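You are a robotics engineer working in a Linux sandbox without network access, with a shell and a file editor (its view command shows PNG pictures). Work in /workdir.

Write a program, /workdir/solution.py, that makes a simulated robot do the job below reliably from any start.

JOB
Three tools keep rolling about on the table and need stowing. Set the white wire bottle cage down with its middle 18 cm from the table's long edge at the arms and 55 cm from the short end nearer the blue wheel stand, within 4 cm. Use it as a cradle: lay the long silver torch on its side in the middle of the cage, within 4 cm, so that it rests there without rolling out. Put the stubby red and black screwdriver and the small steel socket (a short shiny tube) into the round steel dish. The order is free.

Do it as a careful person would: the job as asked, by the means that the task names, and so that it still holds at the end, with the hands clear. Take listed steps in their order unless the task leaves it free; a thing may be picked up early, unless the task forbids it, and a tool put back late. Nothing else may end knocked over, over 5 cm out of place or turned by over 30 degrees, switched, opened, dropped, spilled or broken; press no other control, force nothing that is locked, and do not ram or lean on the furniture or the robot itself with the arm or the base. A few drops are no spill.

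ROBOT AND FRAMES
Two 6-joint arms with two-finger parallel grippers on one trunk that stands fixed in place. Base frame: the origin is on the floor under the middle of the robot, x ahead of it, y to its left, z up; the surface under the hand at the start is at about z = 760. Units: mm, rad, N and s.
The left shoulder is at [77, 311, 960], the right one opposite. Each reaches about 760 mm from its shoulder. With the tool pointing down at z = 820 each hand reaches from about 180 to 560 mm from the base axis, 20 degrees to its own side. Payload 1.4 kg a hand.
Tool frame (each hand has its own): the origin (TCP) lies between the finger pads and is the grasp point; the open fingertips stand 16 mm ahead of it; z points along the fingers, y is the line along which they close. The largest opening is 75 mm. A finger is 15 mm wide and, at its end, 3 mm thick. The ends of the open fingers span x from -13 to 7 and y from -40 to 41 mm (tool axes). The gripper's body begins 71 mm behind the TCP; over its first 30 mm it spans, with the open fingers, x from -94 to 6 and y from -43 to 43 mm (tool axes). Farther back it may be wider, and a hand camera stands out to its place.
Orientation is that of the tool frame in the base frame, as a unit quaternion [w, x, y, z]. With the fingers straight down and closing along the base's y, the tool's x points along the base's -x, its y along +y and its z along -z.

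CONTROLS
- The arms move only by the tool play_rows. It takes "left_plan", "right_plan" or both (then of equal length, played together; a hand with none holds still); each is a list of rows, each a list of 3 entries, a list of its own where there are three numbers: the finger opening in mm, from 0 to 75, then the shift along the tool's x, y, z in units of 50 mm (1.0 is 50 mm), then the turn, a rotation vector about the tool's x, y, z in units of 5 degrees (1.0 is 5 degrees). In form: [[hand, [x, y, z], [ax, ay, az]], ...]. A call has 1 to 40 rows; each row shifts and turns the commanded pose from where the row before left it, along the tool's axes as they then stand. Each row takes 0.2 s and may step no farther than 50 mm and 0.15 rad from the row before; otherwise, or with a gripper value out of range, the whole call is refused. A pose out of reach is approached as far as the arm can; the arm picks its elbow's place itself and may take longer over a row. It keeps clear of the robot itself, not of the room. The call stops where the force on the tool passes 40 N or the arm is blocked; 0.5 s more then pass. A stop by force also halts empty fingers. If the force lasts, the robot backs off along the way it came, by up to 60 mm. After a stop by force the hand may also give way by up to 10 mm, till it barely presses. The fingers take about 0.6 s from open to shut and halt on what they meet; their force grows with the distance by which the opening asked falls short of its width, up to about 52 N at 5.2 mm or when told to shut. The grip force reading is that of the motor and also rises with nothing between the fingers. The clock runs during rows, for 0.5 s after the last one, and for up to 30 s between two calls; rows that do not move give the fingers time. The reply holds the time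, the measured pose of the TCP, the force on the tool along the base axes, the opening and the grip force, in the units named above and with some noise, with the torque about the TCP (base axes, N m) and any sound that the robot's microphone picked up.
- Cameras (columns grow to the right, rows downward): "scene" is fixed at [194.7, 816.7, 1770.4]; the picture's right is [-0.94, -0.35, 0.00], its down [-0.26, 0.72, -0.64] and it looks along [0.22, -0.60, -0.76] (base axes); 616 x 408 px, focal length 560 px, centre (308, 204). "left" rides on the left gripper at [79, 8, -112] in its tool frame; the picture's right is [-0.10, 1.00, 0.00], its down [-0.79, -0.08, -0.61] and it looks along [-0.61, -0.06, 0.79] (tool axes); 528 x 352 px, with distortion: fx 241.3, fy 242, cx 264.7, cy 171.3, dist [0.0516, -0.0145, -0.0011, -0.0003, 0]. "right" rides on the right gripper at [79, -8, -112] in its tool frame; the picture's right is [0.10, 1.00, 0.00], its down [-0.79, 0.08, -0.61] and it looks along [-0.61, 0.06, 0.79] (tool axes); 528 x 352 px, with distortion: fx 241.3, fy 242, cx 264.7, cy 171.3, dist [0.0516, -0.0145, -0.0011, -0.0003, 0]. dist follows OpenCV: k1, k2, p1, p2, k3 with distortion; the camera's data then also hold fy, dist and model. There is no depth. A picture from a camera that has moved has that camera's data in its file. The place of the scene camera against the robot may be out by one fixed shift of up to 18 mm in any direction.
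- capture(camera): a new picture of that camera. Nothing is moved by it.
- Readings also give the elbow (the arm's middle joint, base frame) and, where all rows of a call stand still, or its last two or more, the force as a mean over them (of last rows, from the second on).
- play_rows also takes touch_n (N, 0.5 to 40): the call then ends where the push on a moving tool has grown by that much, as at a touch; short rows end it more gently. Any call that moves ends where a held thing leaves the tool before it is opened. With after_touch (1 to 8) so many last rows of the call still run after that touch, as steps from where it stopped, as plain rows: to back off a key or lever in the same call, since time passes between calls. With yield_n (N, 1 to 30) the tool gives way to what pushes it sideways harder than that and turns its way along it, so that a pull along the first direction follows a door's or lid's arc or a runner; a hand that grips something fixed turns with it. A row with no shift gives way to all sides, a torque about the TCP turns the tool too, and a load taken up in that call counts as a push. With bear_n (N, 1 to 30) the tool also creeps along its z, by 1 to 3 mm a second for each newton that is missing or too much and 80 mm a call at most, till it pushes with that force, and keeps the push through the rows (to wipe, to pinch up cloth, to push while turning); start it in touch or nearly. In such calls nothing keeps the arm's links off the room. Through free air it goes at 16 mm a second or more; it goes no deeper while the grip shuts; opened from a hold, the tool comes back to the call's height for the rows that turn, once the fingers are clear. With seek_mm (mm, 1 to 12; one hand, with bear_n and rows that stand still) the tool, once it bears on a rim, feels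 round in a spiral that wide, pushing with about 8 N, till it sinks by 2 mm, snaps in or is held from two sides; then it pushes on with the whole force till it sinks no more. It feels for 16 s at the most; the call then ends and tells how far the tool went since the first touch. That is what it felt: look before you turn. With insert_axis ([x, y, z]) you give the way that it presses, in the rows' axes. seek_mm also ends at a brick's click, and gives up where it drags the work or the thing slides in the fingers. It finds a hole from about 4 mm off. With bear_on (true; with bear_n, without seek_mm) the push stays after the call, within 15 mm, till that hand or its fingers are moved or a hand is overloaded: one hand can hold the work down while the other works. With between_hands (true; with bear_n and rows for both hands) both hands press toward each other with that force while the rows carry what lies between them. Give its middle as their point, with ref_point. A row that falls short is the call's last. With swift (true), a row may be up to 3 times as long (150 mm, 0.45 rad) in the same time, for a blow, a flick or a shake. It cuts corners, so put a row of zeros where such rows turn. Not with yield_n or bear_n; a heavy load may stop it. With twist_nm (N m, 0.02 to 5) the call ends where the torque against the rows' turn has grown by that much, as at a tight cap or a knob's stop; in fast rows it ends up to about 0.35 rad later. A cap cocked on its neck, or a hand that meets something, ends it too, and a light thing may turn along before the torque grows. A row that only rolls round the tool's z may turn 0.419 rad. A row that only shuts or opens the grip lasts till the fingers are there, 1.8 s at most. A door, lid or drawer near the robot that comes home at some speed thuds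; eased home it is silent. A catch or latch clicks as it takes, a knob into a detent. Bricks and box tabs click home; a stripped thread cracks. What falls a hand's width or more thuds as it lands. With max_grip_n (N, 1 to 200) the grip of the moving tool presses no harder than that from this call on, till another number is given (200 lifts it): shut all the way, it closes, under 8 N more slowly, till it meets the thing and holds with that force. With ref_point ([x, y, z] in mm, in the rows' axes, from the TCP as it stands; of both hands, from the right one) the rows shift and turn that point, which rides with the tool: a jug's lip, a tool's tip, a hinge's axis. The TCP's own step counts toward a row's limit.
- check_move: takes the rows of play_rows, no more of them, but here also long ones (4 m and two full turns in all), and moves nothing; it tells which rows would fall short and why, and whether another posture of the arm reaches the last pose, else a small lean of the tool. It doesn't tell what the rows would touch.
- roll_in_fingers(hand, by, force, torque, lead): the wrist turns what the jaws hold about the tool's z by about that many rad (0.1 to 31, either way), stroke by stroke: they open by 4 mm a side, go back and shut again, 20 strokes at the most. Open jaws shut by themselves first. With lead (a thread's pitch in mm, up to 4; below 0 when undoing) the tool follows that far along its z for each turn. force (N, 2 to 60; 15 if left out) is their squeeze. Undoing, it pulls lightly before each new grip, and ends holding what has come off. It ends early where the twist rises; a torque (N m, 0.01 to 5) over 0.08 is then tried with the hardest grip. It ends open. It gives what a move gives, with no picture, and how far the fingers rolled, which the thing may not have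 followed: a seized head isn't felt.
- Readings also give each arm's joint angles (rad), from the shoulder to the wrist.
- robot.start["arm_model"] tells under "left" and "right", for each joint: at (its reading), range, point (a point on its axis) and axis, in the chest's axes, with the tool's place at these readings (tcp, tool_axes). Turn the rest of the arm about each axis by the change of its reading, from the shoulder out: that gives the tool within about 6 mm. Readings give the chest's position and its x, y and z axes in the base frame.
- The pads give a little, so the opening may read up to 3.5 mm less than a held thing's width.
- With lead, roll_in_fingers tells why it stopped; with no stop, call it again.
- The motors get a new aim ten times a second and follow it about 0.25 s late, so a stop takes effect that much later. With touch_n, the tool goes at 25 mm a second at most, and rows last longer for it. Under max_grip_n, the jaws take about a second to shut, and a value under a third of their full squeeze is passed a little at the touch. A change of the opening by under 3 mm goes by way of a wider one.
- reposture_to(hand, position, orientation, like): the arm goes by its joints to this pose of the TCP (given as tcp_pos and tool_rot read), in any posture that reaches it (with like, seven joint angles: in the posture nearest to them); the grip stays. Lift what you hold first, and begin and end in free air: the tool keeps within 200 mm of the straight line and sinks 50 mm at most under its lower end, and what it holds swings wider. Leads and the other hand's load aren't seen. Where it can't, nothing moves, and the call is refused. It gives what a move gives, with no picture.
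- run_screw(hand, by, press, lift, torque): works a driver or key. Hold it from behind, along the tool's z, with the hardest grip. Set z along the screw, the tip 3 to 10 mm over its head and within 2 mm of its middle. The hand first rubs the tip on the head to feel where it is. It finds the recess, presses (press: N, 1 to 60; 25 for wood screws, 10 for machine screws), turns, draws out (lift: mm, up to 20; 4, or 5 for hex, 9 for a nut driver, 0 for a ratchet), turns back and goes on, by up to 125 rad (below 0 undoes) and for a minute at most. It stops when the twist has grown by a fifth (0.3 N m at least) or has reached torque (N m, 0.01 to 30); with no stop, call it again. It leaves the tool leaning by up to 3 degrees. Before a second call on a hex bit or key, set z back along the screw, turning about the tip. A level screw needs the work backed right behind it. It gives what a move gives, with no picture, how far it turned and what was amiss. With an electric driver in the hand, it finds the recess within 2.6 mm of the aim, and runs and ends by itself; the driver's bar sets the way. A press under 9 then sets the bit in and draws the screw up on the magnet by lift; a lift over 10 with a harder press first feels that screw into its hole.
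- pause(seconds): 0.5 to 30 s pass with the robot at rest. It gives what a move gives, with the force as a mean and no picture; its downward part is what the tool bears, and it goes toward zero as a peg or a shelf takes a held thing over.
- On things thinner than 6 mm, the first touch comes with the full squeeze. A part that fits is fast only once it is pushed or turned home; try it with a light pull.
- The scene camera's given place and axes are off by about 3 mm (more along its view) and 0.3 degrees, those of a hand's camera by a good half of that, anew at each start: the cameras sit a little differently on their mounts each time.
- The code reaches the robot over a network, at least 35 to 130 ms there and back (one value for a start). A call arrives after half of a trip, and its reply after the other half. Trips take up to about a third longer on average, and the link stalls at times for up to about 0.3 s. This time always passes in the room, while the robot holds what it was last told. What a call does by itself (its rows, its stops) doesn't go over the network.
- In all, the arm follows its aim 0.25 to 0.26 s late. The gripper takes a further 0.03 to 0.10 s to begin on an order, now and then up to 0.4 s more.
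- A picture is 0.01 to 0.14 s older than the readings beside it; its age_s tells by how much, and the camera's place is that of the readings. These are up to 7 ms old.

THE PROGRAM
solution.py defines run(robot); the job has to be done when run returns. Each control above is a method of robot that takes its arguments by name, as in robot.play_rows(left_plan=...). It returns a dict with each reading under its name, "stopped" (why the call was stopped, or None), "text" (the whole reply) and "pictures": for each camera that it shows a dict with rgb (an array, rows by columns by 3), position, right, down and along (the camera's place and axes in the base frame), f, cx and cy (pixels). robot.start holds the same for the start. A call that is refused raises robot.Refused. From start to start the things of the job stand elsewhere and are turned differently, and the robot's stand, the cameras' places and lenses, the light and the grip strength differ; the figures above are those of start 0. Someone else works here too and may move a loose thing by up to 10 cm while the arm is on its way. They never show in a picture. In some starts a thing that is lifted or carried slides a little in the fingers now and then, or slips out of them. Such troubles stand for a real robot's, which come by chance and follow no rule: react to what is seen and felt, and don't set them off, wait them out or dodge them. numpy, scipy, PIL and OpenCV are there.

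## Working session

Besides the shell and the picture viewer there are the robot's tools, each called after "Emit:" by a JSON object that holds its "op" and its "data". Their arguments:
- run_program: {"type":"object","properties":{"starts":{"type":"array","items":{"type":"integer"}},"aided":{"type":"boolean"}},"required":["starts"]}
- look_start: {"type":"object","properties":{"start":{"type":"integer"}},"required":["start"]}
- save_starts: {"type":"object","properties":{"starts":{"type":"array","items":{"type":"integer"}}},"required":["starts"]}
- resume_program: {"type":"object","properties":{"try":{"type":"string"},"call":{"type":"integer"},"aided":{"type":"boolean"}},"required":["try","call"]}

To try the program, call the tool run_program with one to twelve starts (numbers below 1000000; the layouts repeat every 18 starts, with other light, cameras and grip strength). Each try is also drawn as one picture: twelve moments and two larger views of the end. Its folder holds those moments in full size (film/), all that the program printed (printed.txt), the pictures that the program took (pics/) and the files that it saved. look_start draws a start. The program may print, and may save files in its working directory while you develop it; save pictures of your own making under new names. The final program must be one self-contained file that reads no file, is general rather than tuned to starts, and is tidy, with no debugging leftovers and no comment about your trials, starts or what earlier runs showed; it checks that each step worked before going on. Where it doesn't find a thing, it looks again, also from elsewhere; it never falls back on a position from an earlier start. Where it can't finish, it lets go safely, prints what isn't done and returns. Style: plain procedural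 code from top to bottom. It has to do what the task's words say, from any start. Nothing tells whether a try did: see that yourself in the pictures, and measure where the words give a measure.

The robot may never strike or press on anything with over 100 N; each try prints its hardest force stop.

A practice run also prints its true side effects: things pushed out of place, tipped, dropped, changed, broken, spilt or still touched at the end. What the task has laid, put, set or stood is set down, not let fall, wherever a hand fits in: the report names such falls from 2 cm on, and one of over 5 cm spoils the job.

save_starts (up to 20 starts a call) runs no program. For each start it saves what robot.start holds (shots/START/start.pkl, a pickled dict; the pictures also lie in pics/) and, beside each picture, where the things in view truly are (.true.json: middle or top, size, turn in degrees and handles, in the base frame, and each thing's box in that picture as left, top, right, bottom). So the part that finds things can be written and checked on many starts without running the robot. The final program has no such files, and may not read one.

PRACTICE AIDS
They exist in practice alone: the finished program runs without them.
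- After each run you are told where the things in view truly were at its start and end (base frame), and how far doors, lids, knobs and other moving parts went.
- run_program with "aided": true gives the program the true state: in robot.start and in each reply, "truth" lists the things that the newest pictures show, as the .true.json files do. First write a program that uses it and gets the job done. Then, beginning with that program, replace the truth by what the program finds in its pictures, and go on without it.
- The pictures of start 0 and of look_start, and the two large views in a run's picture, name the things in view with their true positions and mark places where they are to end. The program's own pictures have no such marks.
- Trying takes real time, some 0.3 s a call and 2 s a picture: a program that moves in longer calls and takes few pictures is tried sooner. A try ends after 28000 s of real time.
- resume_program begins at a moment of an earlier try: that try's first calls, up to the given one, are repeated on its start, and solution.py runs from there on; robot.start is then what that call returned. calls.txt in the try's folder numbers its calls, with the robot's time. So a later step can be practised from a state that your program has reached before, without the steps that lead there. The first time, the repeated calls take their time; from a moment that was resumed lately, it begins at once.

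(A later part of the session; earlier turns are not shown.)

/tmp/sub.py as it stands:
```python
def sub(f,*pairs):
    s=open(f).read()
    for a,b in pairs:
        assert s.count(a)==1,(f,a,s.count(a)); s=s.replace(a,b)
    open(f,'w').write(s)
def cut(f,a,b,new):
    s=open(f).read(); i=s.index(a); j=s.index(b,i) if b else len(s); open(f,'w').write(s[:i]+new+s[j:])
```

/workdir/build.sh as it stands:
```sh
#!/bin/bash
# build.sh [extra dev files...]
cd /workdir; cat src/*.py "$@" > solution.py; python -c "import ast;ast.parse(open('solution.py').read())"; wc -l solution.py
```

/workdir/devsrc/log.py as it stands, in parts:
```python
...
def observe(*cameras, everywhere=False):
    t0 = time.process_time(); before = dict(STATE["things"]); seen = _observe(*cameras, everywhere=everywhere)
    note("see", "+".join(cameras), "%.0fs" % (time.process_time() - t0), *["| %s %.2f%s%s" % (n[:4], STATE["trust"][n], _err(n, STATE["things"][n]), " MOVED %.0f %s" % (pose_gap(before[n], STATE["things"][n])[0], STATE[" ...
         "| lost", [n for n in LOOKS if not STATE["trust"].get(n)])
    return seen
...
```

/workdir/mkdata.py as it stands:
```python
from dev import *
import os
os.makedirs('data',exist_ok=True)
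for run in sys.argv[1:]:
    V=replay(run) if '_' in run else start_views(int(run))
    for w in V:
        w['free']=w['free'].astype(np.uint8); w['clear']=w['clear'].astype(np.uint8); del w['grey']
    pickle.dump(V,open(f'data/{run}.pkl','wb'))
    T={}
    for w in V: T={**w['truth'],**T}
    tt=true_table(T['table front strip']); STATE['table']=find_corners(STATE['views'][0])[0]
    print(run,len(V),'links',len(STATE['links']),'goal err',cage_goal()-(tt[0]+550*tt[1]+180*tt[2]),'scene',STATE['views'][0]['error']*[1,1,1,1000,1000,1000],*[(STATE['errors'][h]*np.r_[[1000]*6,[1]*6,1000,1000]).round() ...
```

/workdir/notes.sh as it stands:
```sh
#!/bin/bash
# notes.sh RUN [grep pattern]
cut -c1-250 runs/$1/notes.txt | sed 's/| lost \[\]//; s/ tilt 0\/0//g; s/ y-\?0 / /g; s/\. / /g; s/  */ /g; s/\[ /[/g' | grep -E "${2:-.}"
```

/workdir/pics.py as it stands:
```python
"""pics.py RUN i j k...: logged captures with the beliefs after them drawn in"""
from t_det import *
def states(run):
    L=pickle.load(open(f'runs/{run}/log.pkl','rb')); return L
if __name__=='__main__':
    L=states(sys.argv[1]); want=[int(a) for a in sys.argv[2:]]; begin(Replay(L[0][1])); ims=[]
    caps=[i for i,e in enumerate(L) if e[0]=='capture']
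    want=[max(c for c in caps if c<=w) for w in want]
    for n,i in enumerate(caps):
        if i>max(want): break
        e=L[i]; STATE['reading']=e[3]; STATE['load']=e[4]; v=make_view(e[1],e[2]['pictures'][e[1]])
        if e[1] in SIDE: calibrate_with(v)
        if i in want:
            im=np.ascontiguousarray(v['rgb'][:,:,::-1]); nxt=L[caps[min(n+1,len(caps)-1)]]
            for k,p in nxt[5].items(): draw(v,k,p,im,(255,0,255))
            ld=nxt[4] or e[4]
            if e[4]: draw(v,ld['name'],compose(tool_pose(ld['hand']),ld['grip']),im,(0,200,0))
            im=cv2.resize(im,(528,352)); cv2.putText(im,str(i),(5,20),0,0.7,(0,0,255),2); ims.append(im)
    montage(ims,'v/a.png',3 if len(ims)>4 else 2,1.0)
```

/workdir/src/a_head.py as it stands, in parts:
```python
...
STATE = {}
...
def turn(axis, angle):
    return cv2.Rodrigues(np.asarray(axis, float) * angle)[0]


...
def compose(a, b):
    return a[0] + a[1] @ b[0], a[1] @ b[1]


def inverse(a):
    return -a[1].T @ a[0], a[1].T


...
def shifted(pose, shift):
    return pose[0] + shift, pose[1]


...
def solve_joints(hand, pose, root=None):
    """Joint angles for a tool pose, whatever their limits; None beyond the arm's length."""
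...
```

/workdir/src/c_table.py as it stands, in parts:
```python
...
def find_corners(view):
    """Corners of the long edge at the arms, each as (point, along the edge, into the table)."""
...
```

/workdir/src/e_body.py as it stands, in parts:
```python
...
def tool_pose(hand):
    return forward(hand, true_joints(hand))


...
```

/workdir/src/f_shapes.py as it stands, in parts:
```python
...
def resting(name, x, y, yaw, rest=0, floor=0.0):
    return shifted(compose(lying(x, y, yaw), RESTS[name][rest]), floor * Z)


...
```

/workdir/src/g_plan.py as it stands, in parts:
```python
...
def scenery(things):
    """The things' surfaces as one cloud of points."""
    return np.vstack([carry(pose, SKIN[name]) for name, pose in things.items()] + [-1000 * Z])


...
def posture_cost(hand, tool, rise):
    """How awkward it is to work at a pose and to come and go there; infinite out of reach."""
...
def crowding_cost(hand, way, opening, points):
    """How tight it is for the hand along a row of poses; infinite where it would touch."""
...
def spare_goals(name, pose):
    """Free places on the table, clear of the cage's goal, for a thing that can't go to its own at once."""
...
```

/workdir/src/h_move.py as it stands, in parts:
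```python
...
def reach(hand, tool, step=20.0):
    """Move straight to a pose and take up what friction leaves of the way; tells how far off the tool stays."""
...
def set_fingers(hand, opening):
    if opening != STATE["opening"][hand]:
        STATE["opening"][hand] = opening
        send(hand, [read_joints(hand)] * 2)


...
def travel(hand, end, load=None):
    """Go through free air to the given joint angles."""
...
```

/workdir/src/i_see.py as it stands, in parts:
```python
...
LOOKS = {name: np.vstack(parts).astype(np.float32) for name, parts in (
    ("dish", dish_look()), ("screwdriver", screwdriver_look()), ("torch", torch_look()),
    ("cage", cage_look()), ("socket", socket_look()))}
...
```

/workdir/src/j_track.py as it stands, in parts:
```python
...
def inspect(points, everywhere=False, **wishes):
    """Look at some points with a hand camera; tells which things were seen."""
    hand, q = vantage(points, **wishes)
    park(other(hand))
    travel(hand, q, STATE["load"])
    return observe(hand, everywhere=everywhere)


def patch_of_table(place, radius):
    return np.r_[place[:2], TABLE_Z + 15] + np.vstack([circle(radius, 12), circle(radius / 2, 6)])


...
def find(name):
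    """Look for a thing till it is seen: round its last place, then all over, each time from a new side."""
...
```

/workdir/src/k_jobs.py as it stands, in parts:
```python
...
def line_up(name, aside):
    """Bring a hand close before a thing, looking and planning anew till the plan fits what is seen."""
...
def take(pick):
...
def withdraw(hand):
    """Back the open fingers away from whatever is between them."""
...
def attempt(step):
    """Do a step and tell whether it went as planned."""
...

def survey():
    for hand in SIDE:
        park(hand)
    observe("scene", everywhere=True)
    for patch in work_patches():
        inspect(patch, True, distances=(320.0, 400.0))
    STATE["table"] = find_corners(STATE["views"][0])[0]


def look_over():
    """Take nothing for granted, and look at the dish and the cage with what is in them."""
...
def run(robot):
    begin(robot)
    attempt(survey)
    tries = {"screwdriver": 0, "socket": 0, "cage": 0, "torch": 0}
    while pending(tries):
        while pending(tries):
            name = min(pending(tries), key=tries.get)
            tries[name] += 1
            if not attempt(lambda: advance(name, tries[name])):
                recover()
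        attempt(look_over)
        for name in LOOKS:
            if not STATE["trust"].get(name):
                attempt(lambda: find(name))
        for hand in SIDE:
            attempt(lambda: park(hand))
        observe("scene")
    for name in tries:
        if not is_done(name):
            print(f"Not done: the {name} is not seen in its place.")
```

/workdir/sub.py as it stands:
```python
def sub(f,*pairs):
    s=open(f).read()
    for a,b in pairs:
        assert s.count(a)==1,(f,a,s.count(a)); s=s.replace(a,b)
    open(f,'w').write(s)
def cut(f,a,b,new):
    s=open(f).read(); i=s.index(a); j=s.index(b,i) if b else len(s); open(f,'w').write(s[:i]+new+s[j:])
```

```bash
cd /workdir; ls runs | tail -5; ./notes.sh 015_start2 | head -20; ./notes.sh 015_start5 | head; ./notes.sh 015_start14 | head -12
```

```text
014_start9
015_start12
015_start14
015_start2
015_start5
4 t=8 see scene 7s | dish 0.64 | scre 0.62 e[1 0 -2] y-1 tilt 6/0 | cage 0.43 e[2 -3 0] | lost ['torch', 'socket']
7 t=16 see left 3s | cage 0.41 e[1 -3 0] | lost ['torch', 'socket']
10 t=21 see left 4s | dish 0.70 e[-1 -1 0] | lost ['torch', 'socket']
13 t=28 see left 4s | dish 0.73 e[-1 -1 0] | scre 0.70 e[1 1 -2] y-1 tilt 6/0 | cage 0.38 e[1 -3 0] | lost ['torch', 'socket']
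17 t=40 see right 3s | dish 0.77 e[-1 0 0] | sock 0.55 e[1 0 0] | lost ['torch']
24 t=57 MISHAP no place to look from
25 t=57 PICK screwdriver left at [-26 -0 5.] lean (0, 0) cost 0.0 open 64.0 
29 t=73 see left 0s | dish 0.70 e[-1 0 0] | scre 0.70 e[0 1 -2] y-1 tilt 6/0 | lost ['torch']
34 t=76 see left 1s | dish 0.64 e[-1 -1 0] | scre 0.70 e[0 1 -2] y-1 tilt 6/0 | lost ['torch']
44 t=85 close_in short 0.8 [-0.1 0.5 0.6] F [0.9, -2.1, -1.6]
50 t=88 grip screwdriver [0.6 0.8] tcp moved [-0 0 -0.] rot [0 1 -1.] e[1 2 -1] y-1 tilt 7/0 gap 34.5
51 t=88 see left+scene 2s | dish 0.62 e[-1 -1 0] | cage 0.40 e[1 -3 0] | sock 0.49 e[-11 3 0] | lost ['torch']
52 t=88 PLACE [442 136 795.] lean (1, 0) open 53.0 
56 t=94 grip screwdriver [0.5 0.8] tcp moved [1 -0 -1.] rot [-1 0 -1.] e[1 2 -2] tilt 6/1 gap 34.5
57 t=94 see left+scene 2s | dish 0.62 e[0 0 0] | cage 0.41 e[1 -3 0] | sock 0.46 e[-9 2 0] | lost ['torch']
58 t=94 PLACE [442 136 794.] lean (1, 0) open 53.0 
70 t=106 close_in short 2.7 [-0.9 1.2 2.2] F [-2.2, -0.6, 7.1]
77 t=112 see left 1s | dish 0.82 e[0 0 0] | scre 0.75 e[1 1 -2] y-1 tilt 6/0 | lost ['torch']
78 t=112 PICK socket left at [7 1 0.] lean (10, 0) cost 0.1 open 48.0 
81 t=118 see left 1s | sock 0.53 e[0 0 0] | lost ['torch']
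4 t=8 see scene 7s | dish 0.64 | scre 0.59 e[2 -2 -2] y-1 tilt 6/0 | torc 0.50 e[0 0 -2] tilt 3/0 | cage 0.42 e[0 -1 0] | lost ['socket']
7 t=19 see left 3s | cage 0.50 e[0 -1 0] | lost ['socket']
10 t=24 see left 4s | dish 0.66 e[-1 1 0] | torc 0.55 e[0 0 -2] tilt 3/0 | cage 0.48 e[0 -1 0] | lost ['socket']
14 t=36 see right 5s | dish 0.73 e[-2 1 0] | scre 0.68 e[1 -1 -2] y-1 tilt 6/0 | torc 0.53 e[-1 0 -2] tilt 3/0 | cage 0.49 e[0 -1 0] | lost ['socket']
17 t=44 see right 2s | scre 0.60 e[1 -1 -2] y-1 tilt 6/0 | torc 0.49 e[-1 0 -2] tilt 3/0 | cage 0.39 e[0 -1 0] | lost ['socket']
4 t=6 see scene 6s | dish 0.62 | scre 0.62 e[-2 -3 -2] y-1 tilt 6/0 | torc 0.53 e[-1 2 -2] tilt 3/0 | cage 0.41 e[-1 0 0] | sock 0.60 e[1 0 0] 
7 t=16 see left 3s | cage 0.47 e[-2 0 0] 
10 t=22 see left 4s | dish 0.66 e[3 1 0] | torc 0.53 e[-1 2 -2] tilt 3/0 | cage 0.44 e[-3 -1 0] 
14 t=35 see right 4s | dish 0.76 e[2 1 0] | scre 0.70 e[-1 -2 -2] tilt 6/0 | torc 0.46 e[-1 1 -2] tilt 3/0 | sock 0.62 e[2 0 0] 
17 t=41 see right 4s | dish 0.64 e[2 1 0] | scre 0.73 e[-1 -2 -2] y-1 tilt 6/0 | sock 0.62 e[1 0 0] 
27 t=62 MISHAP no place to look from
28 t=62 PICK screwdriver right at [-26 -0 5.] lean (10, 0) cost 0.1 open 64.0 
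31 t=66 see right 0s | scre 0.76 e[-1 -1 -2] y-1 tilt 6/0 
36 t=69 see right 0s | scre 0.77 e[-1 -1 -2] y-1 tilt 6/0 
42 t=74 close_in short 1.4 [1.1 0.4 0.7] F [0.5, 0.2, -1.5]
48 t=77 grip screwdriver [0.7 0.8] tcp moved [2 -1 2.] rot [-0 1 0.] e[-1 -1 -4] tilt 7/0 gap 34.5
49 t=77 see right+scene 2s | dish 0.64 e[2 1 0] | torc 0.49 e[-1 2 -2] tilt 3/0 | cage 0.43 e[-3 -1 0] | sock 0.58 e[-1 2 0] MOVED 17 [261 -329 774.] 
```

```bash
cd /workdir; export OMP_NUM_THREADS=1; python pics.py 015_start5 4 14 17 2>&1 | tail -3; cp v/a.png v/b.png; python pics.py 015_start2 4 10 13; python -c "
import cv2,numpy as np
a,b=cv2.imread('v/b.png'),cv2.imread('v/a.png'); cv2.imwrite('v/a.png',np.vstack([a,b]))"; ./notes.sh 015_start2 'torch' | tail -22 | cut -c1-170
```

```text
7 t=16 see left 3s | cage 0.41 e[1 -3 0] | lost ['torch', 'socket']
10 t=21 see left 4s | dish 0.70 e[-1 -1 0] | lost ['torch', 'socket']
13 t=28 see left 4s | dish 0.73 e[-1 -1 0] | scre 0.70 e[1 1 -2] y-1 tilt 6/0 | cage 0.38 e[1 -3 0] | lost ['torch', 'socket']
17 t=40 see right 3s | dish 0.77 e[-1 0 0] | sock 0.55 e[1 0 0] | lost ['torch']
29 t=73 see left 0s | dish 0.70 e[-1 0 0] | scre 0.70 e[0 1 -2] y-1 tilt 6/0 | lost ['torch']
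34 t=76 see left 1s | dish 0.64 e[-1 -1 0] | scre 0.70 e[0 1 -2] y-1 tilt 6/0 | lost ['torch']
51 t=88 see left+scene 2s | dish 0.62 e[-1 -1 0] | cage 0.40 e[1 -3 0] | sock 0.49 e[-11 3 0] | lost ['torch']
57 t=94 see left+scene 2s | dish 0.62 e[0 0 0] | cage 0.41 e[1 -3 0] | sock 0.46 e[-9 2 0] | lost ['torch']
77 t=112 see left 1s | dish 0.82 e[0 0 0] | scre 0.75 e[1 1 -2] y-1 tilt 6/0 | lost ['torch']
81 t=118 see left 1s | sock 0.53 e[0 0 0] | lost ['torch']
87 t=122 see left 1s | sock 0.57 e[1 -1 0] | lost ['torch']
101 t=132 see left+scene 2s | dish 0.72 e[0 0 0] | scre 0.69 e[1 1 -2] tilt 6/0 | cage 0.41 e[1 -2 0] | lost ['torch']
107 t=141 see left+scene 3s | dish 0.69 e[-1 0 0] | scre 0.67 e[0 1 -2] tilt 6/0 | cage 0.41 e[1 -2 0] | lost ['torch']
122 t=155 see left 1s | dish 0.70 e[-1 0 0] | scre 0.68 e[0 3 -2] y-1 tilt 6/0 | sock 0.60 e[0 0 0] | lost ['torch']
126 t=161 see left 1s | cage 0.52 e[0 -1 0] | lost ['torch']
130 t=164 see left 1s | cage 0.57 e[-1 -1 0] | lost ['torch']
141 t=172 see left+scene 3s | dish 0.65 | scre 0.67 e[0 2 -2] tilt 6/0 | sock 0.43 e[0 0 0] | lost ['torch']
147 t=178 see left+scene 3s | dish 0.62 e[-2 0 0] | scre 0.65 e[0 2 -2] tilt 6/0 | sock 0.34 e[0 0 0] | lost ['torch']
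163 t=191 PICK torch left at [75 0 2.] lean (0, 0) cost 0.3 open 74.0 
182 t=212 grip torch [0.4 0.6] tcp moved [-3 0 -1.] rot [0 -2 -0.] e[0 -1 -6] y-1 tilt 6/0 gap 43.1
189 t=227 grip torch [0.5 0.7] tcp moved [1 -0 1.] rot [0 2 -0.] e[0 1 -3] tilt 1/1 gap 43.1
216 t=252 see left 2s | dish 0.81 e[0 1 0] | scre 0.75 e[1 2 -2] y-1 tilt 6/0 | sock 0.41 e[0 1 0] | lost ['torch', 'cage']
```

View /workdir/v/a.png

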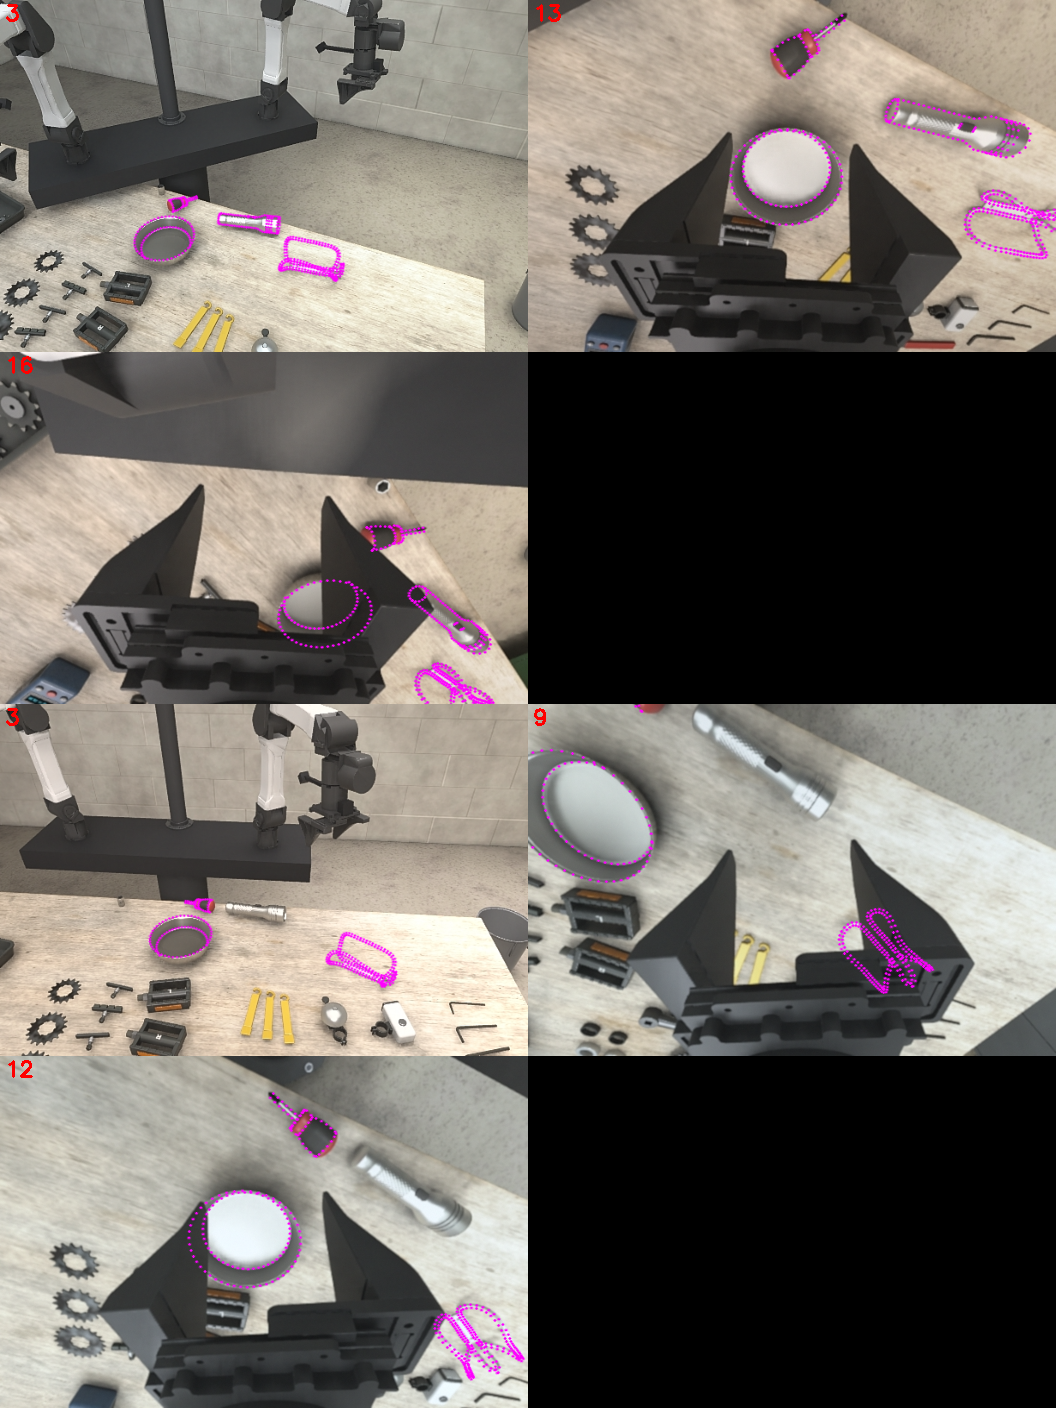

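```bash
cd /workdir; python - <<'E'
from sub import *
sub('src/k_jobs.py',
('''    STATE["table"] = find_corners(STATE["views"][0])[0]

''','''    STATE["table"] = find_corners(STATE["views"][0])[0]
    find_all()

'''),
('''def survey():
''','''def find_all():
    for name in LOOKS:
        if not STATE["trust"].get(name):
            attempt(lambda: find(name))


def survey():
'''),
('''        for name in LOOKS:
            if not STATE["trust"].get(name):
                attempt(lambda: find(name))
        for hand''','''        find_all()
        for hand'''))
E
cat > devsrc/spoil.py <<'E'

_survey = survey
def survey():
    _survey()
    pick = line_up("socket", True); take(pick); hand = pick["hand"]
    others = scenery(STATE["things"]); best = None
    for cost, goal in spare_goals("socket", resting("socket", *tool_pose(hand)[0][:2], 0, 1)):
        for tip in (0.95, -0.95):
            tool = compose((goal[0] + 12 * Z, goal[1] @ turn(Y, -np.pi / 2 + tip)), inverse(pick["grip"]))
            for a in np.radians(np.arange(0, 360, 30)):
                tool = compose((goal[0] + 12 * Z, goal[1] @ turn(Y, -np.pi / 2 + tip) @ turn(X, a)), inverse(pick["grip"]))
                if tool[1][2, 2] < -0.5 and abs(tool[1][2, 1]) < 0.25:
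                    c = cost + posture_cost(hand, tool, 40)
                    if c < (best[0] if best else 9):
                        c += crowding_cost(hand, [tool], 48, others)
                        if c < (best[0] if best else 9): best = c, tool
    tool = best[1]
    travel(hand, solve_joints(hand, shifted(tool, 40 * Z)), pick); reach(hand, tool)
    STATE["load"] = None; set_fingers(hand, 48.0); withdraw(hand)
    shun = []
    for k in range(6):
        attempt(lambda: inspect(patch_of_table(tool[0], 60), shun=shun, distances=[(200., 200., 230., 260., 320., 400.)[k]])); shun.append(STATE["views"][-1]["pose"][0])
        observe("scene")
    STATE["things"]["socket"] = resting("socket", *tool[0][:2], 0, 1); STATE["trust"]["socket"] = 0.0
E
./build.sh devsrc/spoil.py devsrc/log.py; export OMP_NUM_THREADS=1; (nohup python mkdata.py $(cd runs; ls -d 014_* 015_* | grep -v start21) > /tmp/mk.txt 2>&1 &)
```

```text
1783 solution.py
```

Emit:
{"op": "run_program", "data": {"starts": [5,17,20,25], "aided": true}}

```text
start 5: the program ran to its end; ended at 507 s after 285 calls; force stops 0; side effects: none; picture: runs/016_start5/film.png
truly, at the start (base frame, mm): bottle cage middle [615.0, 172.0, 794.0], turned -126.0 degrees; table front strip top [499.0, 53.0, 760.0], turned -135.0 degrees; torch middle [421.0, 84.0, 782.0], turned 55.0 degrees; stubby screwdriver middle [266.0, -55.0, 776.0], turned 103.0 degrees; parts dish top [409.0, -139.0, 774.0], turned -40.0 degrees; 13 mm socket middle [192.0, -102.0, 774.0], turned -104.0 degrees; steel parts dish middle [409.0, -139.0, 781.0], turned -40.0 degrees; worn brake pad middle [412.0, -331.0, 765.0], turned -145.0 degrees; left pedal middle [502.0, -247.0, 772.0], turned -123.0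 degrees; left pedal spindle middle [472.0, -294.0, 772.0], turned to -0.0 degrees (shut 0.0, open 360.0); new brake pad middle [453.0, -374.0, 765.0], turned -136.0 degrees; 16-tooth sprocket middle [332.0, -417.0, 761.0], turned -135.0 degrees; tyre lever middle [643.0, -132.0, 764.0], turned -51.0 degrees
truly, at the end (base frame, mm): bottle cage middle [548.0, 17.0, 794.0], turned -145.0 degrees; table front strip top [499.0, 53.0, 760.0], turned -135.0 degrees; torch middle [529.0, 4.0, 787.0], turned -145.0 degrees; stubby screwdriver middle [422.0, -130.0, 790.0], turned 99.0 degrees; parts dish top [409.0, -139.0, 774.0], turned -40.0 degrees; 13 mm socket middle [379.0, -146.0, 788.0], turned -61.0 degrees; 16-tooth sprocket middle [332.0, -417.0, 761.0], turned -135.0 degrees; 18-tooth sprocket middle [407.0, -477.0, 761.0], turned -115.0 degrees; jockey wheel middle [140.0, -530.0, 767.0], turned -115.0 degrees; jockey wheel middle [185.0, -584.0, 767.0], turned -135.0 degrees; worn brake pad middle [412.0, -331.0, 765.0], turned -145.0 degrees; new brake pad middle [453.0, -374.0, 765.0], turned -136.0 degrees; worn brake pad middle [498.0, -421.0, 765.0], turned -127.0 degrees; gear tray middle [107.0, -587.0, 777.0], turned 125.0 degrees; 21-tooth sprocket middle [481.0, -537.0, 761.0], turned -95.0 degrees; left pedal spindle middle [472.0, -294.0, 772.0], turned to -0.0 degrees (shut 0.0, open 360.0)
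truly, parts that move: left pedal spindle turns from 0 (shut) to 360 (open) degrees: -0 at the start, -0 to -0 on the way, -0 at the end; bell lever turns from 0 (shut) to 20 (open) degrees: -0 at the start, -0 to -0 on the way, -0 at the end; right pedal spindle turns from 0 (shut) to 360 (open) degrees: -0 at the start, -0 to -0 on the way, -0 at the end
Trouble: could not line up with the socket.
Trouble: could not line up with the socket.

start 17: the program ran to its end; ended at 69 s after 30 calls; force stops 0; side effects: socket is still touched; picture: runs/016_start17/film.png
truly, at the start (base frame, mm): bottle cage middle [252.0, 577.0, 794.0], turned -42.0 degrees; table front strip top [315.0, 390.0, 760.0], turned -90.0 degrees; torch middle [250.0, 350.0, 782.0], turned -90.0 degrees; stubby screwdriver middle [248.0, 35.0, 776.0], turned -121.0 degrees; parts dish top [363.0, 176.0, 774.0], turned 92.0 degrees; 13 mm socket middle [324.0, -34.0, 774.0], turned 22.0 degrees; steel parts dish middle [363.0, 176.0, 781.0], turned 92.0 degrees; worn brake pad middle [526.0, 57.0, 765.0], turned -100.0 degrees; 16-tooth sprocket middle [530.0, -60.0, 761.0], turned -90.0 degrees; left pedal spindle middle [542.0, 125.0, 772.0], turned to -0.0 degrees (shut 0.0, open 360.0); left pedal middle [530.0, 180.0, 772.0], turned -78.0 degrees; tyre lever middle [548.0, 362.0, 764.0], turned -6.0 degrees; new brake pad middle [585.0, 56.0, 765.0], turned -91.0 degrees; tyre lever middle [554.0, 399.0, 764.0], turned 1.0 degrees; tyre lever middle [560.0, 435.0, 764.0], turned 8.0 degrees; bell lever middle [526.0, 518.0, 777.0], turned to -0.0 degrees (shut 0.0, open 20.0)
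truly, at the end (base frame, mm): bottle cage middle [252.0, 577.0, 794.0], turned -42.0 degrees; table front strip top [315.0, 390.0, 760.0], turned -90.0 degrees; torch middle [250.0, 350.0, 782.0], turned -90.0 degrees; stubby screwdriver middle [248.0, 35.0, 776.0], turned -121.0 degrees; parts dish top [363.0, 176.0, 774.0], turned 92.0 degrees; 13 mm socket middle [325.0, -34.0, 793.0], turned 23.0 degrees; 16-tooth sprocket middle [530.0, -60.0, 761.0], turned -90.0 degrees; steel parts dish middle [363.0, 176.0, 781.0], turned 92.0 degrees; worn brake pad middle [526.0, 57.0, 765.0], turned -100.0 degrees; new brake pad middle [585.0, 56.0, 765.0], turned -91.0 degrees; left pedal spindle middle [542.0, 125.0, 772.0], turned to -0.0 degrees (shut 0.0, open 360.0); derailleur cage middle [472.0, -410.0, 806.0], slid to -0.0 (shut 0.0, open 12.0); jockey wheel middle [474.0, -276.0, 767.0], turned -70.0 degrees; saddle middle [479.0, -570.0, 793.0], turned -167.0 degrees; left pedal middle [530.0, 180.0, 772.0], turned -78.0 degrees; 18-tooth sprocket middle [625.0, -50.0, 761.0], turned -70.0 degrees
truly, parts that move: left pedal spindle turns from 0 (shut) to 360 (open) degrees: -0 at the start, -0 to -0 on the way, -0 at the end; bell lever turns from 0 (shut) to 20 (open) degrees: -0 at the start, -0 to -0 on the way, -0 at the end; derailleur cage slides from 0 (shut) to 12 (open) mm: -0 at the start, -0 to -0 on the way, -0 at the end; derailleur clamp band turns from 0 (shut) to 100 (open) degrees: 0 at the start, 0 to 0 on the way, 0 at the end; derailleur cable arm turns from 0 (shut) to 25 (open) degrees: -0 at the start, -0 to -0 on the way, -0 at the end; lamp key slides from 0 (shut) to 2 (open) mm: -0 at the start, -0 to -0 on the way, -0 at the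 end
Traceback (most recent call last):
  File "solution.py", line 1779, in run
    _run(_Spy(robot))
    ~~~~^^^^^^^^^^^^^
  File "solution.py", line 1685, in run
    attempt(survey)
    ~~~~~~~^^^^^^^^
  File "solution.py", line 1591, in attempt
    step()
    ~~~~^^
  File "solution.py", line 1717, in survey
    tool = best[1]
           ~~~~^^^
TypeError: 'NoneType' object is not subscriptable

start 20: the program ran to its end; ended at 70 s after 26 calls; force stops 0; side effects: socket is still touched; picture: runs/016_start20/film.png
truly, at the start (base frame, mm): bottle cage middle [466.0, 554.0, 794.0], turned -118.0 degrees; table front strip top [365.0, 340.0, 760.0], turned -90.0 degrees; torch middle [286.0, 286.0, 782.0], turned 79.0 degrees; stubby screwdriver middle [265.0, 125.0, 776.0], turned -105.0 degrees; parts dish top [426.0, 118.0, 774.0], turned 174.0 degrees; 13 mm socket middle [271.0, -96.0, 774.0], turned 122.0 degrees; steel parts dish middle [426.0, 118.0, 781.0], turned 174.0 degrees; worn brake pad middle [576.0, 7.0, 765.0], turned -100.0 degrees; left pedal spindle middle [592.0, 75.0, 772.0], turned to -0.0 degrees (shut 0.0, open 360.0); 16-tooth sprocket middle [580.0, -110.0, 761.0], turned -90.0 degrees; left pedal middle [580.0, 130.0, 772.0], turned -78.0 degrees; new brake pad middle [635.0, 6.0, 765.0], turned -91.0 degrees
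truly, at the end (base frame, mm): bottle cage middle [466.0, 554.0, 794.0], turned -118.0 degrees; table front strip top [365.0, 340.0, 760.0], turned -90.0 degrees; torch middle [286.0, 286.0, 782.0], turned 79.0 degrees; stubby screwdriver middle [265.0, 125.0, 776.0], turned -105.0 degrees; parts dish top [426.0, 118.0, 774.0], turned 174.0 degrees; 13 mm socket middle [271.0, -95.0, 796.0], turned 133.0 degrees; steel parts dish middle [426.0, 118.0, 781.0], turned 174.0 degrees; 16-tooth sprocket middle [580.0, -110.0, 761.0], turned -90.0 degrees; worn brake pad middle [576.0, 7.0, 765.0], turned -100.0 degrees; jockey wheel middle [524.0, -326.0, 767.0], turned -70.0 degrees; left pedal spindle middle [592.0, 75.0, 772.0], turned to -0.0 degrees (shut 0.0, open 360.0); new brake pad middle [635.0, 6.0, 765.0], turned -91.0 degrees; bell lever middle [576.0, 468.0, 777.0], turned to -0.0 degrees (shut 0.0, open 20.0); left pedal middle [580.0, 130.0, 772.0], turned -78.0 degrees; gear tray middle [541.0, -390.0, 777.0], turned 170.0 degrees; bicycle bell middle [624.0, 485.0, 782.0], turned -70.0 degrees
truly, parts that move: left pedal spindle turns from 0 (shut) to 360 (open) degrees: -0 at the start, -0 to -0 on the way, -0 at the end; bell lever turns from 0 (shut) to 20 (open) degrees: -0 at the start, -0 to -0 on the way, -0 at the end; derailleur cage slides from 0 (shut) to 12 (open) mm: -0 at the start, -0 to -0 on the way, -0 at the end; derailleur clamp band turns from 0 (shut) to 100 (open) degrees: 0 at the start, 0 to 0 on the way, 0 at the end; derailleur cable arm turns from 0 (shut) to 25 (open) degrees: -0 at the start, -0 to -0 on the way, -0 at the end
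Traceback (most recent call last):
  File "solution.py", line 1779, in run
    _run(_Spy(robot))
    ~~~~^^^^^^^^^^^^^
  File "solution.py", line 1685, in run
    attempt(survey)
    ~~~~~~~^^^^^^^^
  File "solution.py", line 1591, in attempt
    step()
    ~~~~^^
  File "solution.py", line 1717, in survey
    tool = best[1]
           ~~~~^^^
TypeError: 'NoneType' object is not subscriptable

start 25: the program ran to its end; ended at 467 s after 232 calls; force stops 0; side effects: none; picture: runs/016_start25/film.png
truly, at the start (base frame, mm): bottle cage middle [703.0, 262.0, 794.0], turned 103.0 degrees; table front strip top [498.0, 53.0, 760.0], turned -135.0 degrees; torch middle [435.0, 115.0, 782.0], turned 57.0 degrees; stubby screwdriver middle [246.0, -92.0, 776.0], turned -120.0 degrees; parts dish top [407.0, -124.0, 774.0], turned -135.0 degrees; 13 mm socket middle [234.0, -216.0, 774.0], turned -85.0 degrees; steel parts dish middle [407.0, -124.0, 781.0], turned -135.0 degrees; left pedal middle [502.0, -247.0, 772.0], turned -123.0 degrees; worn brake pad middle [412.0, -331.0, 765.0], turned -145.0 degrees; left pedal spindle middle [472.0, -294.0, 772.0], turned to -0.0 degrees (shut 0.0, open 360.0); new brake pad middle [453.0, -374.0, 765.0], turned -136.0 degrees; 16-tooth sprocket middle [332.0, -417.0, 761.0], turned -135.0 degrees; right pedal spindle middle [542.0, -352.0, 772.0], turned to -0.0 degrees (shut 0.0, open 360.0); right pedal middle [587.0, -318.0, 772.0], turned -143.0 degrees; tyre lever middle [643.0, -131.0, 764.0], turned -51.0 degrees; worn brake pad middle [498.0, -421.0, 765.0], turned -127.0 degrees
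truly, at the end (base frame, mm): bottle cage middle [548.0, 21.0, 794.0], turned 96.0 degrees; table front strip top [498.0, 53.0, 760.0], turned -135.0 degrees; torch middle [545.0, 43.0, 787.0], turned 96.0 degrees; stubby screwdriver middle [392.0, -125.0, 790.0], turned -118.0 degrees; parts dish top [407.0, -124.0, 774.0], turned -135.0 degrees; 13 mm socket middle [425.0, -144.0, 782.0], turned 47.0 degrees; 16-tooth sprocket middle [332.0, -417.0, 761.0], turned -135.0 degrees; 18-tooth sprocket middle [407.0, -477.0, 761.0], turned -115.0 degrees; worn brake pad middle [412.0, -331.0, 765.0], turned -145.0 degrees; new brake pad middle [453.0, -374.0, 765.0], turned -136.0 degrees; jockey wheel middle [141.0, -530.0, 767.0], turned -115.0 degrees; jockey wheel middle [185.0, -584.0, 767.0], turned -135.0 degrees; worn brake pad middle [498.0, -421.0, 765.0], turned -127.0 degrees; 21-tooth sprocket middle [481.0, -537.0, 761.0], turned -95.0 degrees; left pedal spindle middle [472.0, -294.0, 772.0], turned to -0.0 degrees (shut 0.0, open 360.0); gear tray middle [107.0, -587.0, 777.0], turned 125.0 degrees
truly, parts that move: left pedal spindle turns from 0 (shut) to 360 (open) degrees: -0 at the start, -0 to -0 on the way, -0 at the end; right pedal spindle turns from 0 (shut) to 360 (open) degrees: -0 at the start, -0 to -0 on the way, -0 at the end; bell lever turns from 0 (shut) to 20 (open) degrees: -0 at the start, -0 to -0 on the way, -0 at the end; derailleur clamp band turns from 0 (shut) to 100 (open) degrees: 0 at the start, 0 to 0 on the way, 0 at the end
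Trouble: no way to set the socket down.
Trouble: no way to set the socket down.
Trouble: no way to set the socket down.
```

```bash
cd /workdir; cat /tmp/mk.txt | cut -c1-100; ./notes.sh 016_start5 'sock|PICK|PLACE|MISH' | sed -E 's/\| (dish|scre|torc|cage) [^|]*//g' | head -64 | cut -c1-150
```

```text
014_start1 36 links 97 goal err [ 2.3  -0.21] scene [  3.17  -1.29 -16.98   3.77  -6.71   0.57] [  2
014_start10 38 links 108 goal err [5.24 1.73] scene [ 0.63  3.28 -8.82 -2.53 -2.27 -9.74] [ -1   2 -
014_start11 36 links 101 goal err [-1.51 -2.38] scene [ 3.68 -5.39 -5.22  4.68  3.89 -4.08] [ -9   7
014_start13 41 links 121 goal err [ 0.37 -2.33] scene [  0.12   4.71 -10.2   -2.49  -0.46  -4.63] [ 
014_start16 40 links 108 goal err [ 0.61 -0.84] scene [ -2.25  -4.36 -13.19   8.47  -0.86  -3.58] [ 
014_start36 38 links 106 goal err [ 1.75 -1.9 ] scene [ -3.73   3.81 -12.53   0.64   1.96  -1.95] [ 
014_start4 46 links 130 goal err [ 0.08 -3.16] scene [  0.39  -2.52 -12.43  -1.24  -2.36   0.28] [  
014_start6 41 links 118 goal err [0.17 0.07] scene [ -2.2    6.77 -13.14   0.78  -1.61  -1.47] [  3 
014_start7 92 links 329 goal err [ 1.58 -0.43] scene [  4.32   0.16 -14.31   0.74  -2.23  -8.89] [ -
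014_start8 37 links 110 goal err [ 0.09 -1.07] scene [ -3.58  -5.23 -12.66  -3.73  -0.26   1.49] [  
014_start9 46 links 127 goal err [ 0.67 -1.58] scene [-6.17 -0.53 -9.44 -4.04 -6.19 -1.88] [  2   6 
015_start12 37 links 105 goal err [ 1.46 -0.33] scene [ -3.99   0.94 -16.14  -1.81   8.97   0.01] [ 
015_start14 37 links 103 goal err [-0.74 -0.97] scene [ -5.75  -3.41 -13.22  -1.89   0.39  -0.98] [ 
015_start2 37 links 109 goal err [0.9  0.16] scene [ -4.87   6.77 -12.22   1.99   1.64   0.82] [  5 
015_start5 5 links 18 goal err [ 0.45 -0.4 ] scene [-6.31  2.04 -4.98  4.1  -1.44 -2.15] [ -7   2   
4 t=8 see scene 7s | lost ['socket']
7 t=20 see left 3s | lost ['socket']
10 t=25 see left 4s | lost ['socket']
14 t=38 see right 5s | lost ['socket']
17 t=45 see right 3s | lost ['socket']
21 t=55 see left 2s | lost ['socket']
23 t=55 see scene 3s | lost ['socket']
26 t=62 see left 2s | lost ['socket']
28 t=62 see scene 3s | lost ['socket']
32 t=76 see right 2s | lost ['socket']
34 t=76 see scene 3s | lost ['socket']
37 t=84 see right 1s | lost ['socket']
39 t=84 see scene 3s | lost ['socket']
43 t=95 see left 1s | lost ['socket']
45 t=95 see scene 3s | lost ['socket']
49 t=110 see right 2s | lost ['socket']
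51 t=110 see scene 3s | lost ['socket']
54 t=117 see right 1s | sock 0.72 e[0 1 0] 
55 t=117 PICK socket right at [7 0 -1.] lean (10, 0) cost 0.4 open 48.0 SPARE
58 t=128 see right 0s | sock 0.56 e[1 1 0] 
67 t=136 see right 1s | sock 0.60 e[1 1 0] 
68 t=136 PICK socket right at [7 -0 -1.] lean (10, 0) cost 1.2 open 37.0 SPARE
71 t=145 see right 1s | sock 0.56 e[2 1 0] 
82 t=154 see right 1s | sock 0.57 e[1 1 0] 
83 t=154 PICK socket right at [7 0 -1.] lean (10, 0) cost 1.5 open 48.0 SPARE
86 t=162 see right 1s | sock 0.50 e[1 1 0] 
96 t=170 see right 1s | sock 0.58 e[1 1 0] 
97 t=170 PICK socket right at [7 -0 -1.] lean (10, 0) cost 2.2 open 37.0 SPARE
100 t=178 see right 1s | sock 0.56 e[2 1 0] 
110 t=186 MISHAP could not line up with the socket
111 t=186 PICK screwdriver right at [-26 0 5.] lean (0, 0) cost 0.1 open 64.0 
114 t=196 see right 1s | sock 0.58 e[1 1 0] 
132 t=207 PLACE [423 -158 794.] lean (1, 0) open 53.0 
137 t=212 see right+scene 2s | sock 0.51 e[0 1 0] 
138 t=212 PLACE [424 -157 794.] lean (1, 0) open 53.0 
153 t=226 see right 1s | sock 0.47 e[1 1 0] 
154 t=226 PICK socket right at [7 0 -1.] lean (10, 0) cost 2.4 open 48.0 
157 t=233 see right 0s | sock 0.44 e[1 1 0] 
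168 t=242 see right 0s | sock 0.59 e[1 1 0] 
169 t=242 PICK socket right at [7 -0 -1.] lean (10, 0) cost 3.2 open 37.0 
172 t=246 see right 1s | sock 0.54 e[2 1 0] 
184 t=256 see right 1s | sock 0.59 e[1 1 0] 
185 t=256 PICK socket right at [7 0 -1.] lean (10, 0) cost 3.4 open 48.0 
188 t=260 see right 1s | sock 0.53 e[1 1 0] 
198 t=269 see right 1s | sock 0.59 e[1 1 0] 
199 t=269 PICK socket right at [7 -0 -1.] lean (10, 0) cost 4.2 open 37.0 
202 t=273 see right 1s | sock 0.54 e[2 1 0] 
209 t=279 MISHAP could not line up with the socket
210 t=279 PICK cage left at [60 -37 58.] lean (30, 5) cost 1.3 open 35.0 
214 t=294 see left 2s | lost ['socket']
219 t=299 see left 2s | lost ['socket']
233 t=310 see left+scene 2s | sock 0.33 e[0 1 0] 
234 t=310 PLACE [575 86 816.] lean (30, 7) open 35.0 
240 t=322 see left+scene 2s | sock 0.34 e[0 1 0] 
241 t=322 PLACE [474 14 818.] lean (34, 4) open 35.0 
246 t=333 see left+scene 2s | sock 0.34 e[0 1 0] 
247 t=333 PLACE [475 14 819.] lean (36, 6) open 35.0 
267 t=350 PICK torch left at [66 0 2.] lean (0, 0) cost 0.0 open 74.0 
288 t=373 see left+scene 2s | sock 0.33 e[0 1 0] 
289 t=373 PLACE [475 -33 791.] lean (9, 9) open 74.0 
296 t=388 PLACE [476 -32 792.] lean (9, 9) open 63.0 
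323 t=424 PICK socket left at [7 -0 -1.] lean (10, 0) cost 0.5 open 48.0 
330 t=440 see left 1s | sock 0.62 e[1 2 0] 
331 t=440 PICK socket left at [7 -0 -1.] lean (10, 0) cost 1.5 open 48.0 
```

```bash
cd /workdir; ./notes.sh 016_start25 'sock|PICK|PLACE|MISH' | sed -E 's/\| (dish|scre|torc|cage) [^|]*//g' | head -50 | cut -c1-150
```

```text
4 t=6 see scene 7s | sock 0.53 e[3 4 0] | lost ['cage']
14 t=36 see right 4s | sock 0.60 e[3 4 0] 
17 t=43 see right 3s | sock 0.57 e[2 4 0] 
18 t=43 PICK socket right at [7 -1 -1.] lean (10, 0) cost 0.1 open 48.0 SPARE
21 t=54 see right 0s | sock 0.57 e[1 4 0] 
27 t=58 see right 0s | sock 0.59 e[1 4 0] 
39 t=67 grip socket [0.4 0.5] tcp moved [1 2 0.] rot [-1 -0 0.] e[0 3 -2] gap 18.4
82 t=143 PICK screwdriver left at [-29 -0 4.] lean (30, 0) cost 0.5 open 64.0 
85 t=154 see left 1s | lost ['socket']
90 t=157 see left 1s | lost ['socket']
97 t=173 see right 1s | sock 0.30 e[19 1 1] y-11 tilt 90/90 MOVED 18 [302 -150 769.] 
98 t=173 PICK screwdriver right at [-26 -0 5.] lean (0, 0) cost 0.2 open 64.0 
117 t=191 PLACE [404 -99 794.] lean (4, 0) open 44.0 
123 t=196 PLACE [405 -98 792.] lean (4, 0) open 44.0 
145 t=215 PICK socket left at [-0 -0 10.] lean (0, 0) cost 0.6 open 48.0 SPARE
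155 t=245 see right 2s | lost ['socket']
157 t=245 see scene 3s | lost ['socket']
160 t=252 see right 2s | lost ['socket']
162 t=252 see scene 3s | lost ['socket']
166 t=265 see left 2s | lost ['socket']
168 t=265 see scene 4s | lost ['socket']
171 t=273 see left 3s | lost ['socket']
173 t=273 see scene 4s | lost ['socket']
177 t=289 see right 1s | sock 0.57 e[1 1 1] y-89 tilt 90/90 MOVED 19 [284 -150 769.] 
178 t=289 PICK socket right at [-2 -0 10.] lean (10, 0) cost 0.4 open 48.0 
181 t=298 see right 1s | sock 0.49 e[1 2 1] y-90 tilt 90/90 
184 t=300 see right 1s | sock 0.45 e[0 2 1] y-87 tilt 90/90 
197 t=310 grip socket [0.4 0.6] tcp moved [-1 -1 0.] rot [-3 -3 2.] e[3 0 -1] y-91 tilt 87/90 gap 18.5
199 t=310 PLACE [418 -147 793.] lean (7, 0) open 48.0 
203 t=314 grip socket [0.4 0.6] tcp moved [2 0 -2.] rot [-0 -0 0.] e[2 0 1] y-87 tilt 89/92 gap 18.5
205 t=314 MISHAP no way to set the socket down
206 t=314 MISHAP no way to set the socket down
207 t=314 MISHAP no way to set the socket down
215 t=331 see right 1s | sock 0.35 e[1 0 1] y-91 tilt 90/90 
216 t=331 PICK cage left at [60 37 58.] lean (45, 23) cost 2.8 open 35.0 
241 t=363 PLACE [505 80 819.] lean (45, -13) open 35.0 
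247 t=369 PLACE [505 81 820.] lean (44, -13) open 35.0 
263 t=384 PICK torch left at [75 0 2.] lean (0, 0) cost 0.3 open 74.0 
284 t=408 PLACE [539 116 791.] lean (9, -9) open 74.0 
290 t=413 PLACE [540 116 790.] lean (9, -9) open 74.0 
315 t=447 see right 2s | lost ['torch', 'cage', 'socket']
318 t=452 see right 2s | lost ['socket']
321 t=458 see right 1s | sock 0.48 e[0 1 1] y-91 tilt 90/90 
```

```bash
cd /workdir; export OMP_NUM_THREADS=1; ./notes.sh 016_start5 | sed -n '18,24p' | cut -c1-150; python pics.py 016_start5 21 26 37 58 63 78 2>&1 | tail -3; (nohup python mkdata.py 016_start5 016_start25 016_start17 016_start20 > /tmp/mk.txt 2>&1 &)
```

```text
54 t=117 see right 1s | dish 0.64 e[-1 0 0] | torc 0.46 e[-1 0 -2] tilt 3/0 | sock 0.72 e[0 1 0] 
55 t=117 PICK socket right at [7 0 -1.] lean (10, 0) cost 0.4 open 48.0 SPARE
58 t=128 see right 0s | scre 0.66 e[1 -1 -2] y-1 tilt 6/0 | sock 0.56 e[1 1 0] 
61 t=129 see right 0s 
67 t=136 see right 1s | scre 0.75 e[2 -2 -2] y-1 tilt 6/0 MOVED 81 [256 -136 774.] | torc 0.46 e[0 0 -2] tilt 3/0 | sock 0.60 e[1 1 0] 
68 t=136 PICK socket right at [7 -0 -1.] lean (10, 0) cost 1.2 open 37.0 SPARE
71 t=145 see right 1s | scre 0.76 e[1 -2 -2] y-1 tilt 6/0 | torc 0.51 e[0 0 -2] tilt 3/0 | sock 0.56 e[2 1 0] 
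```

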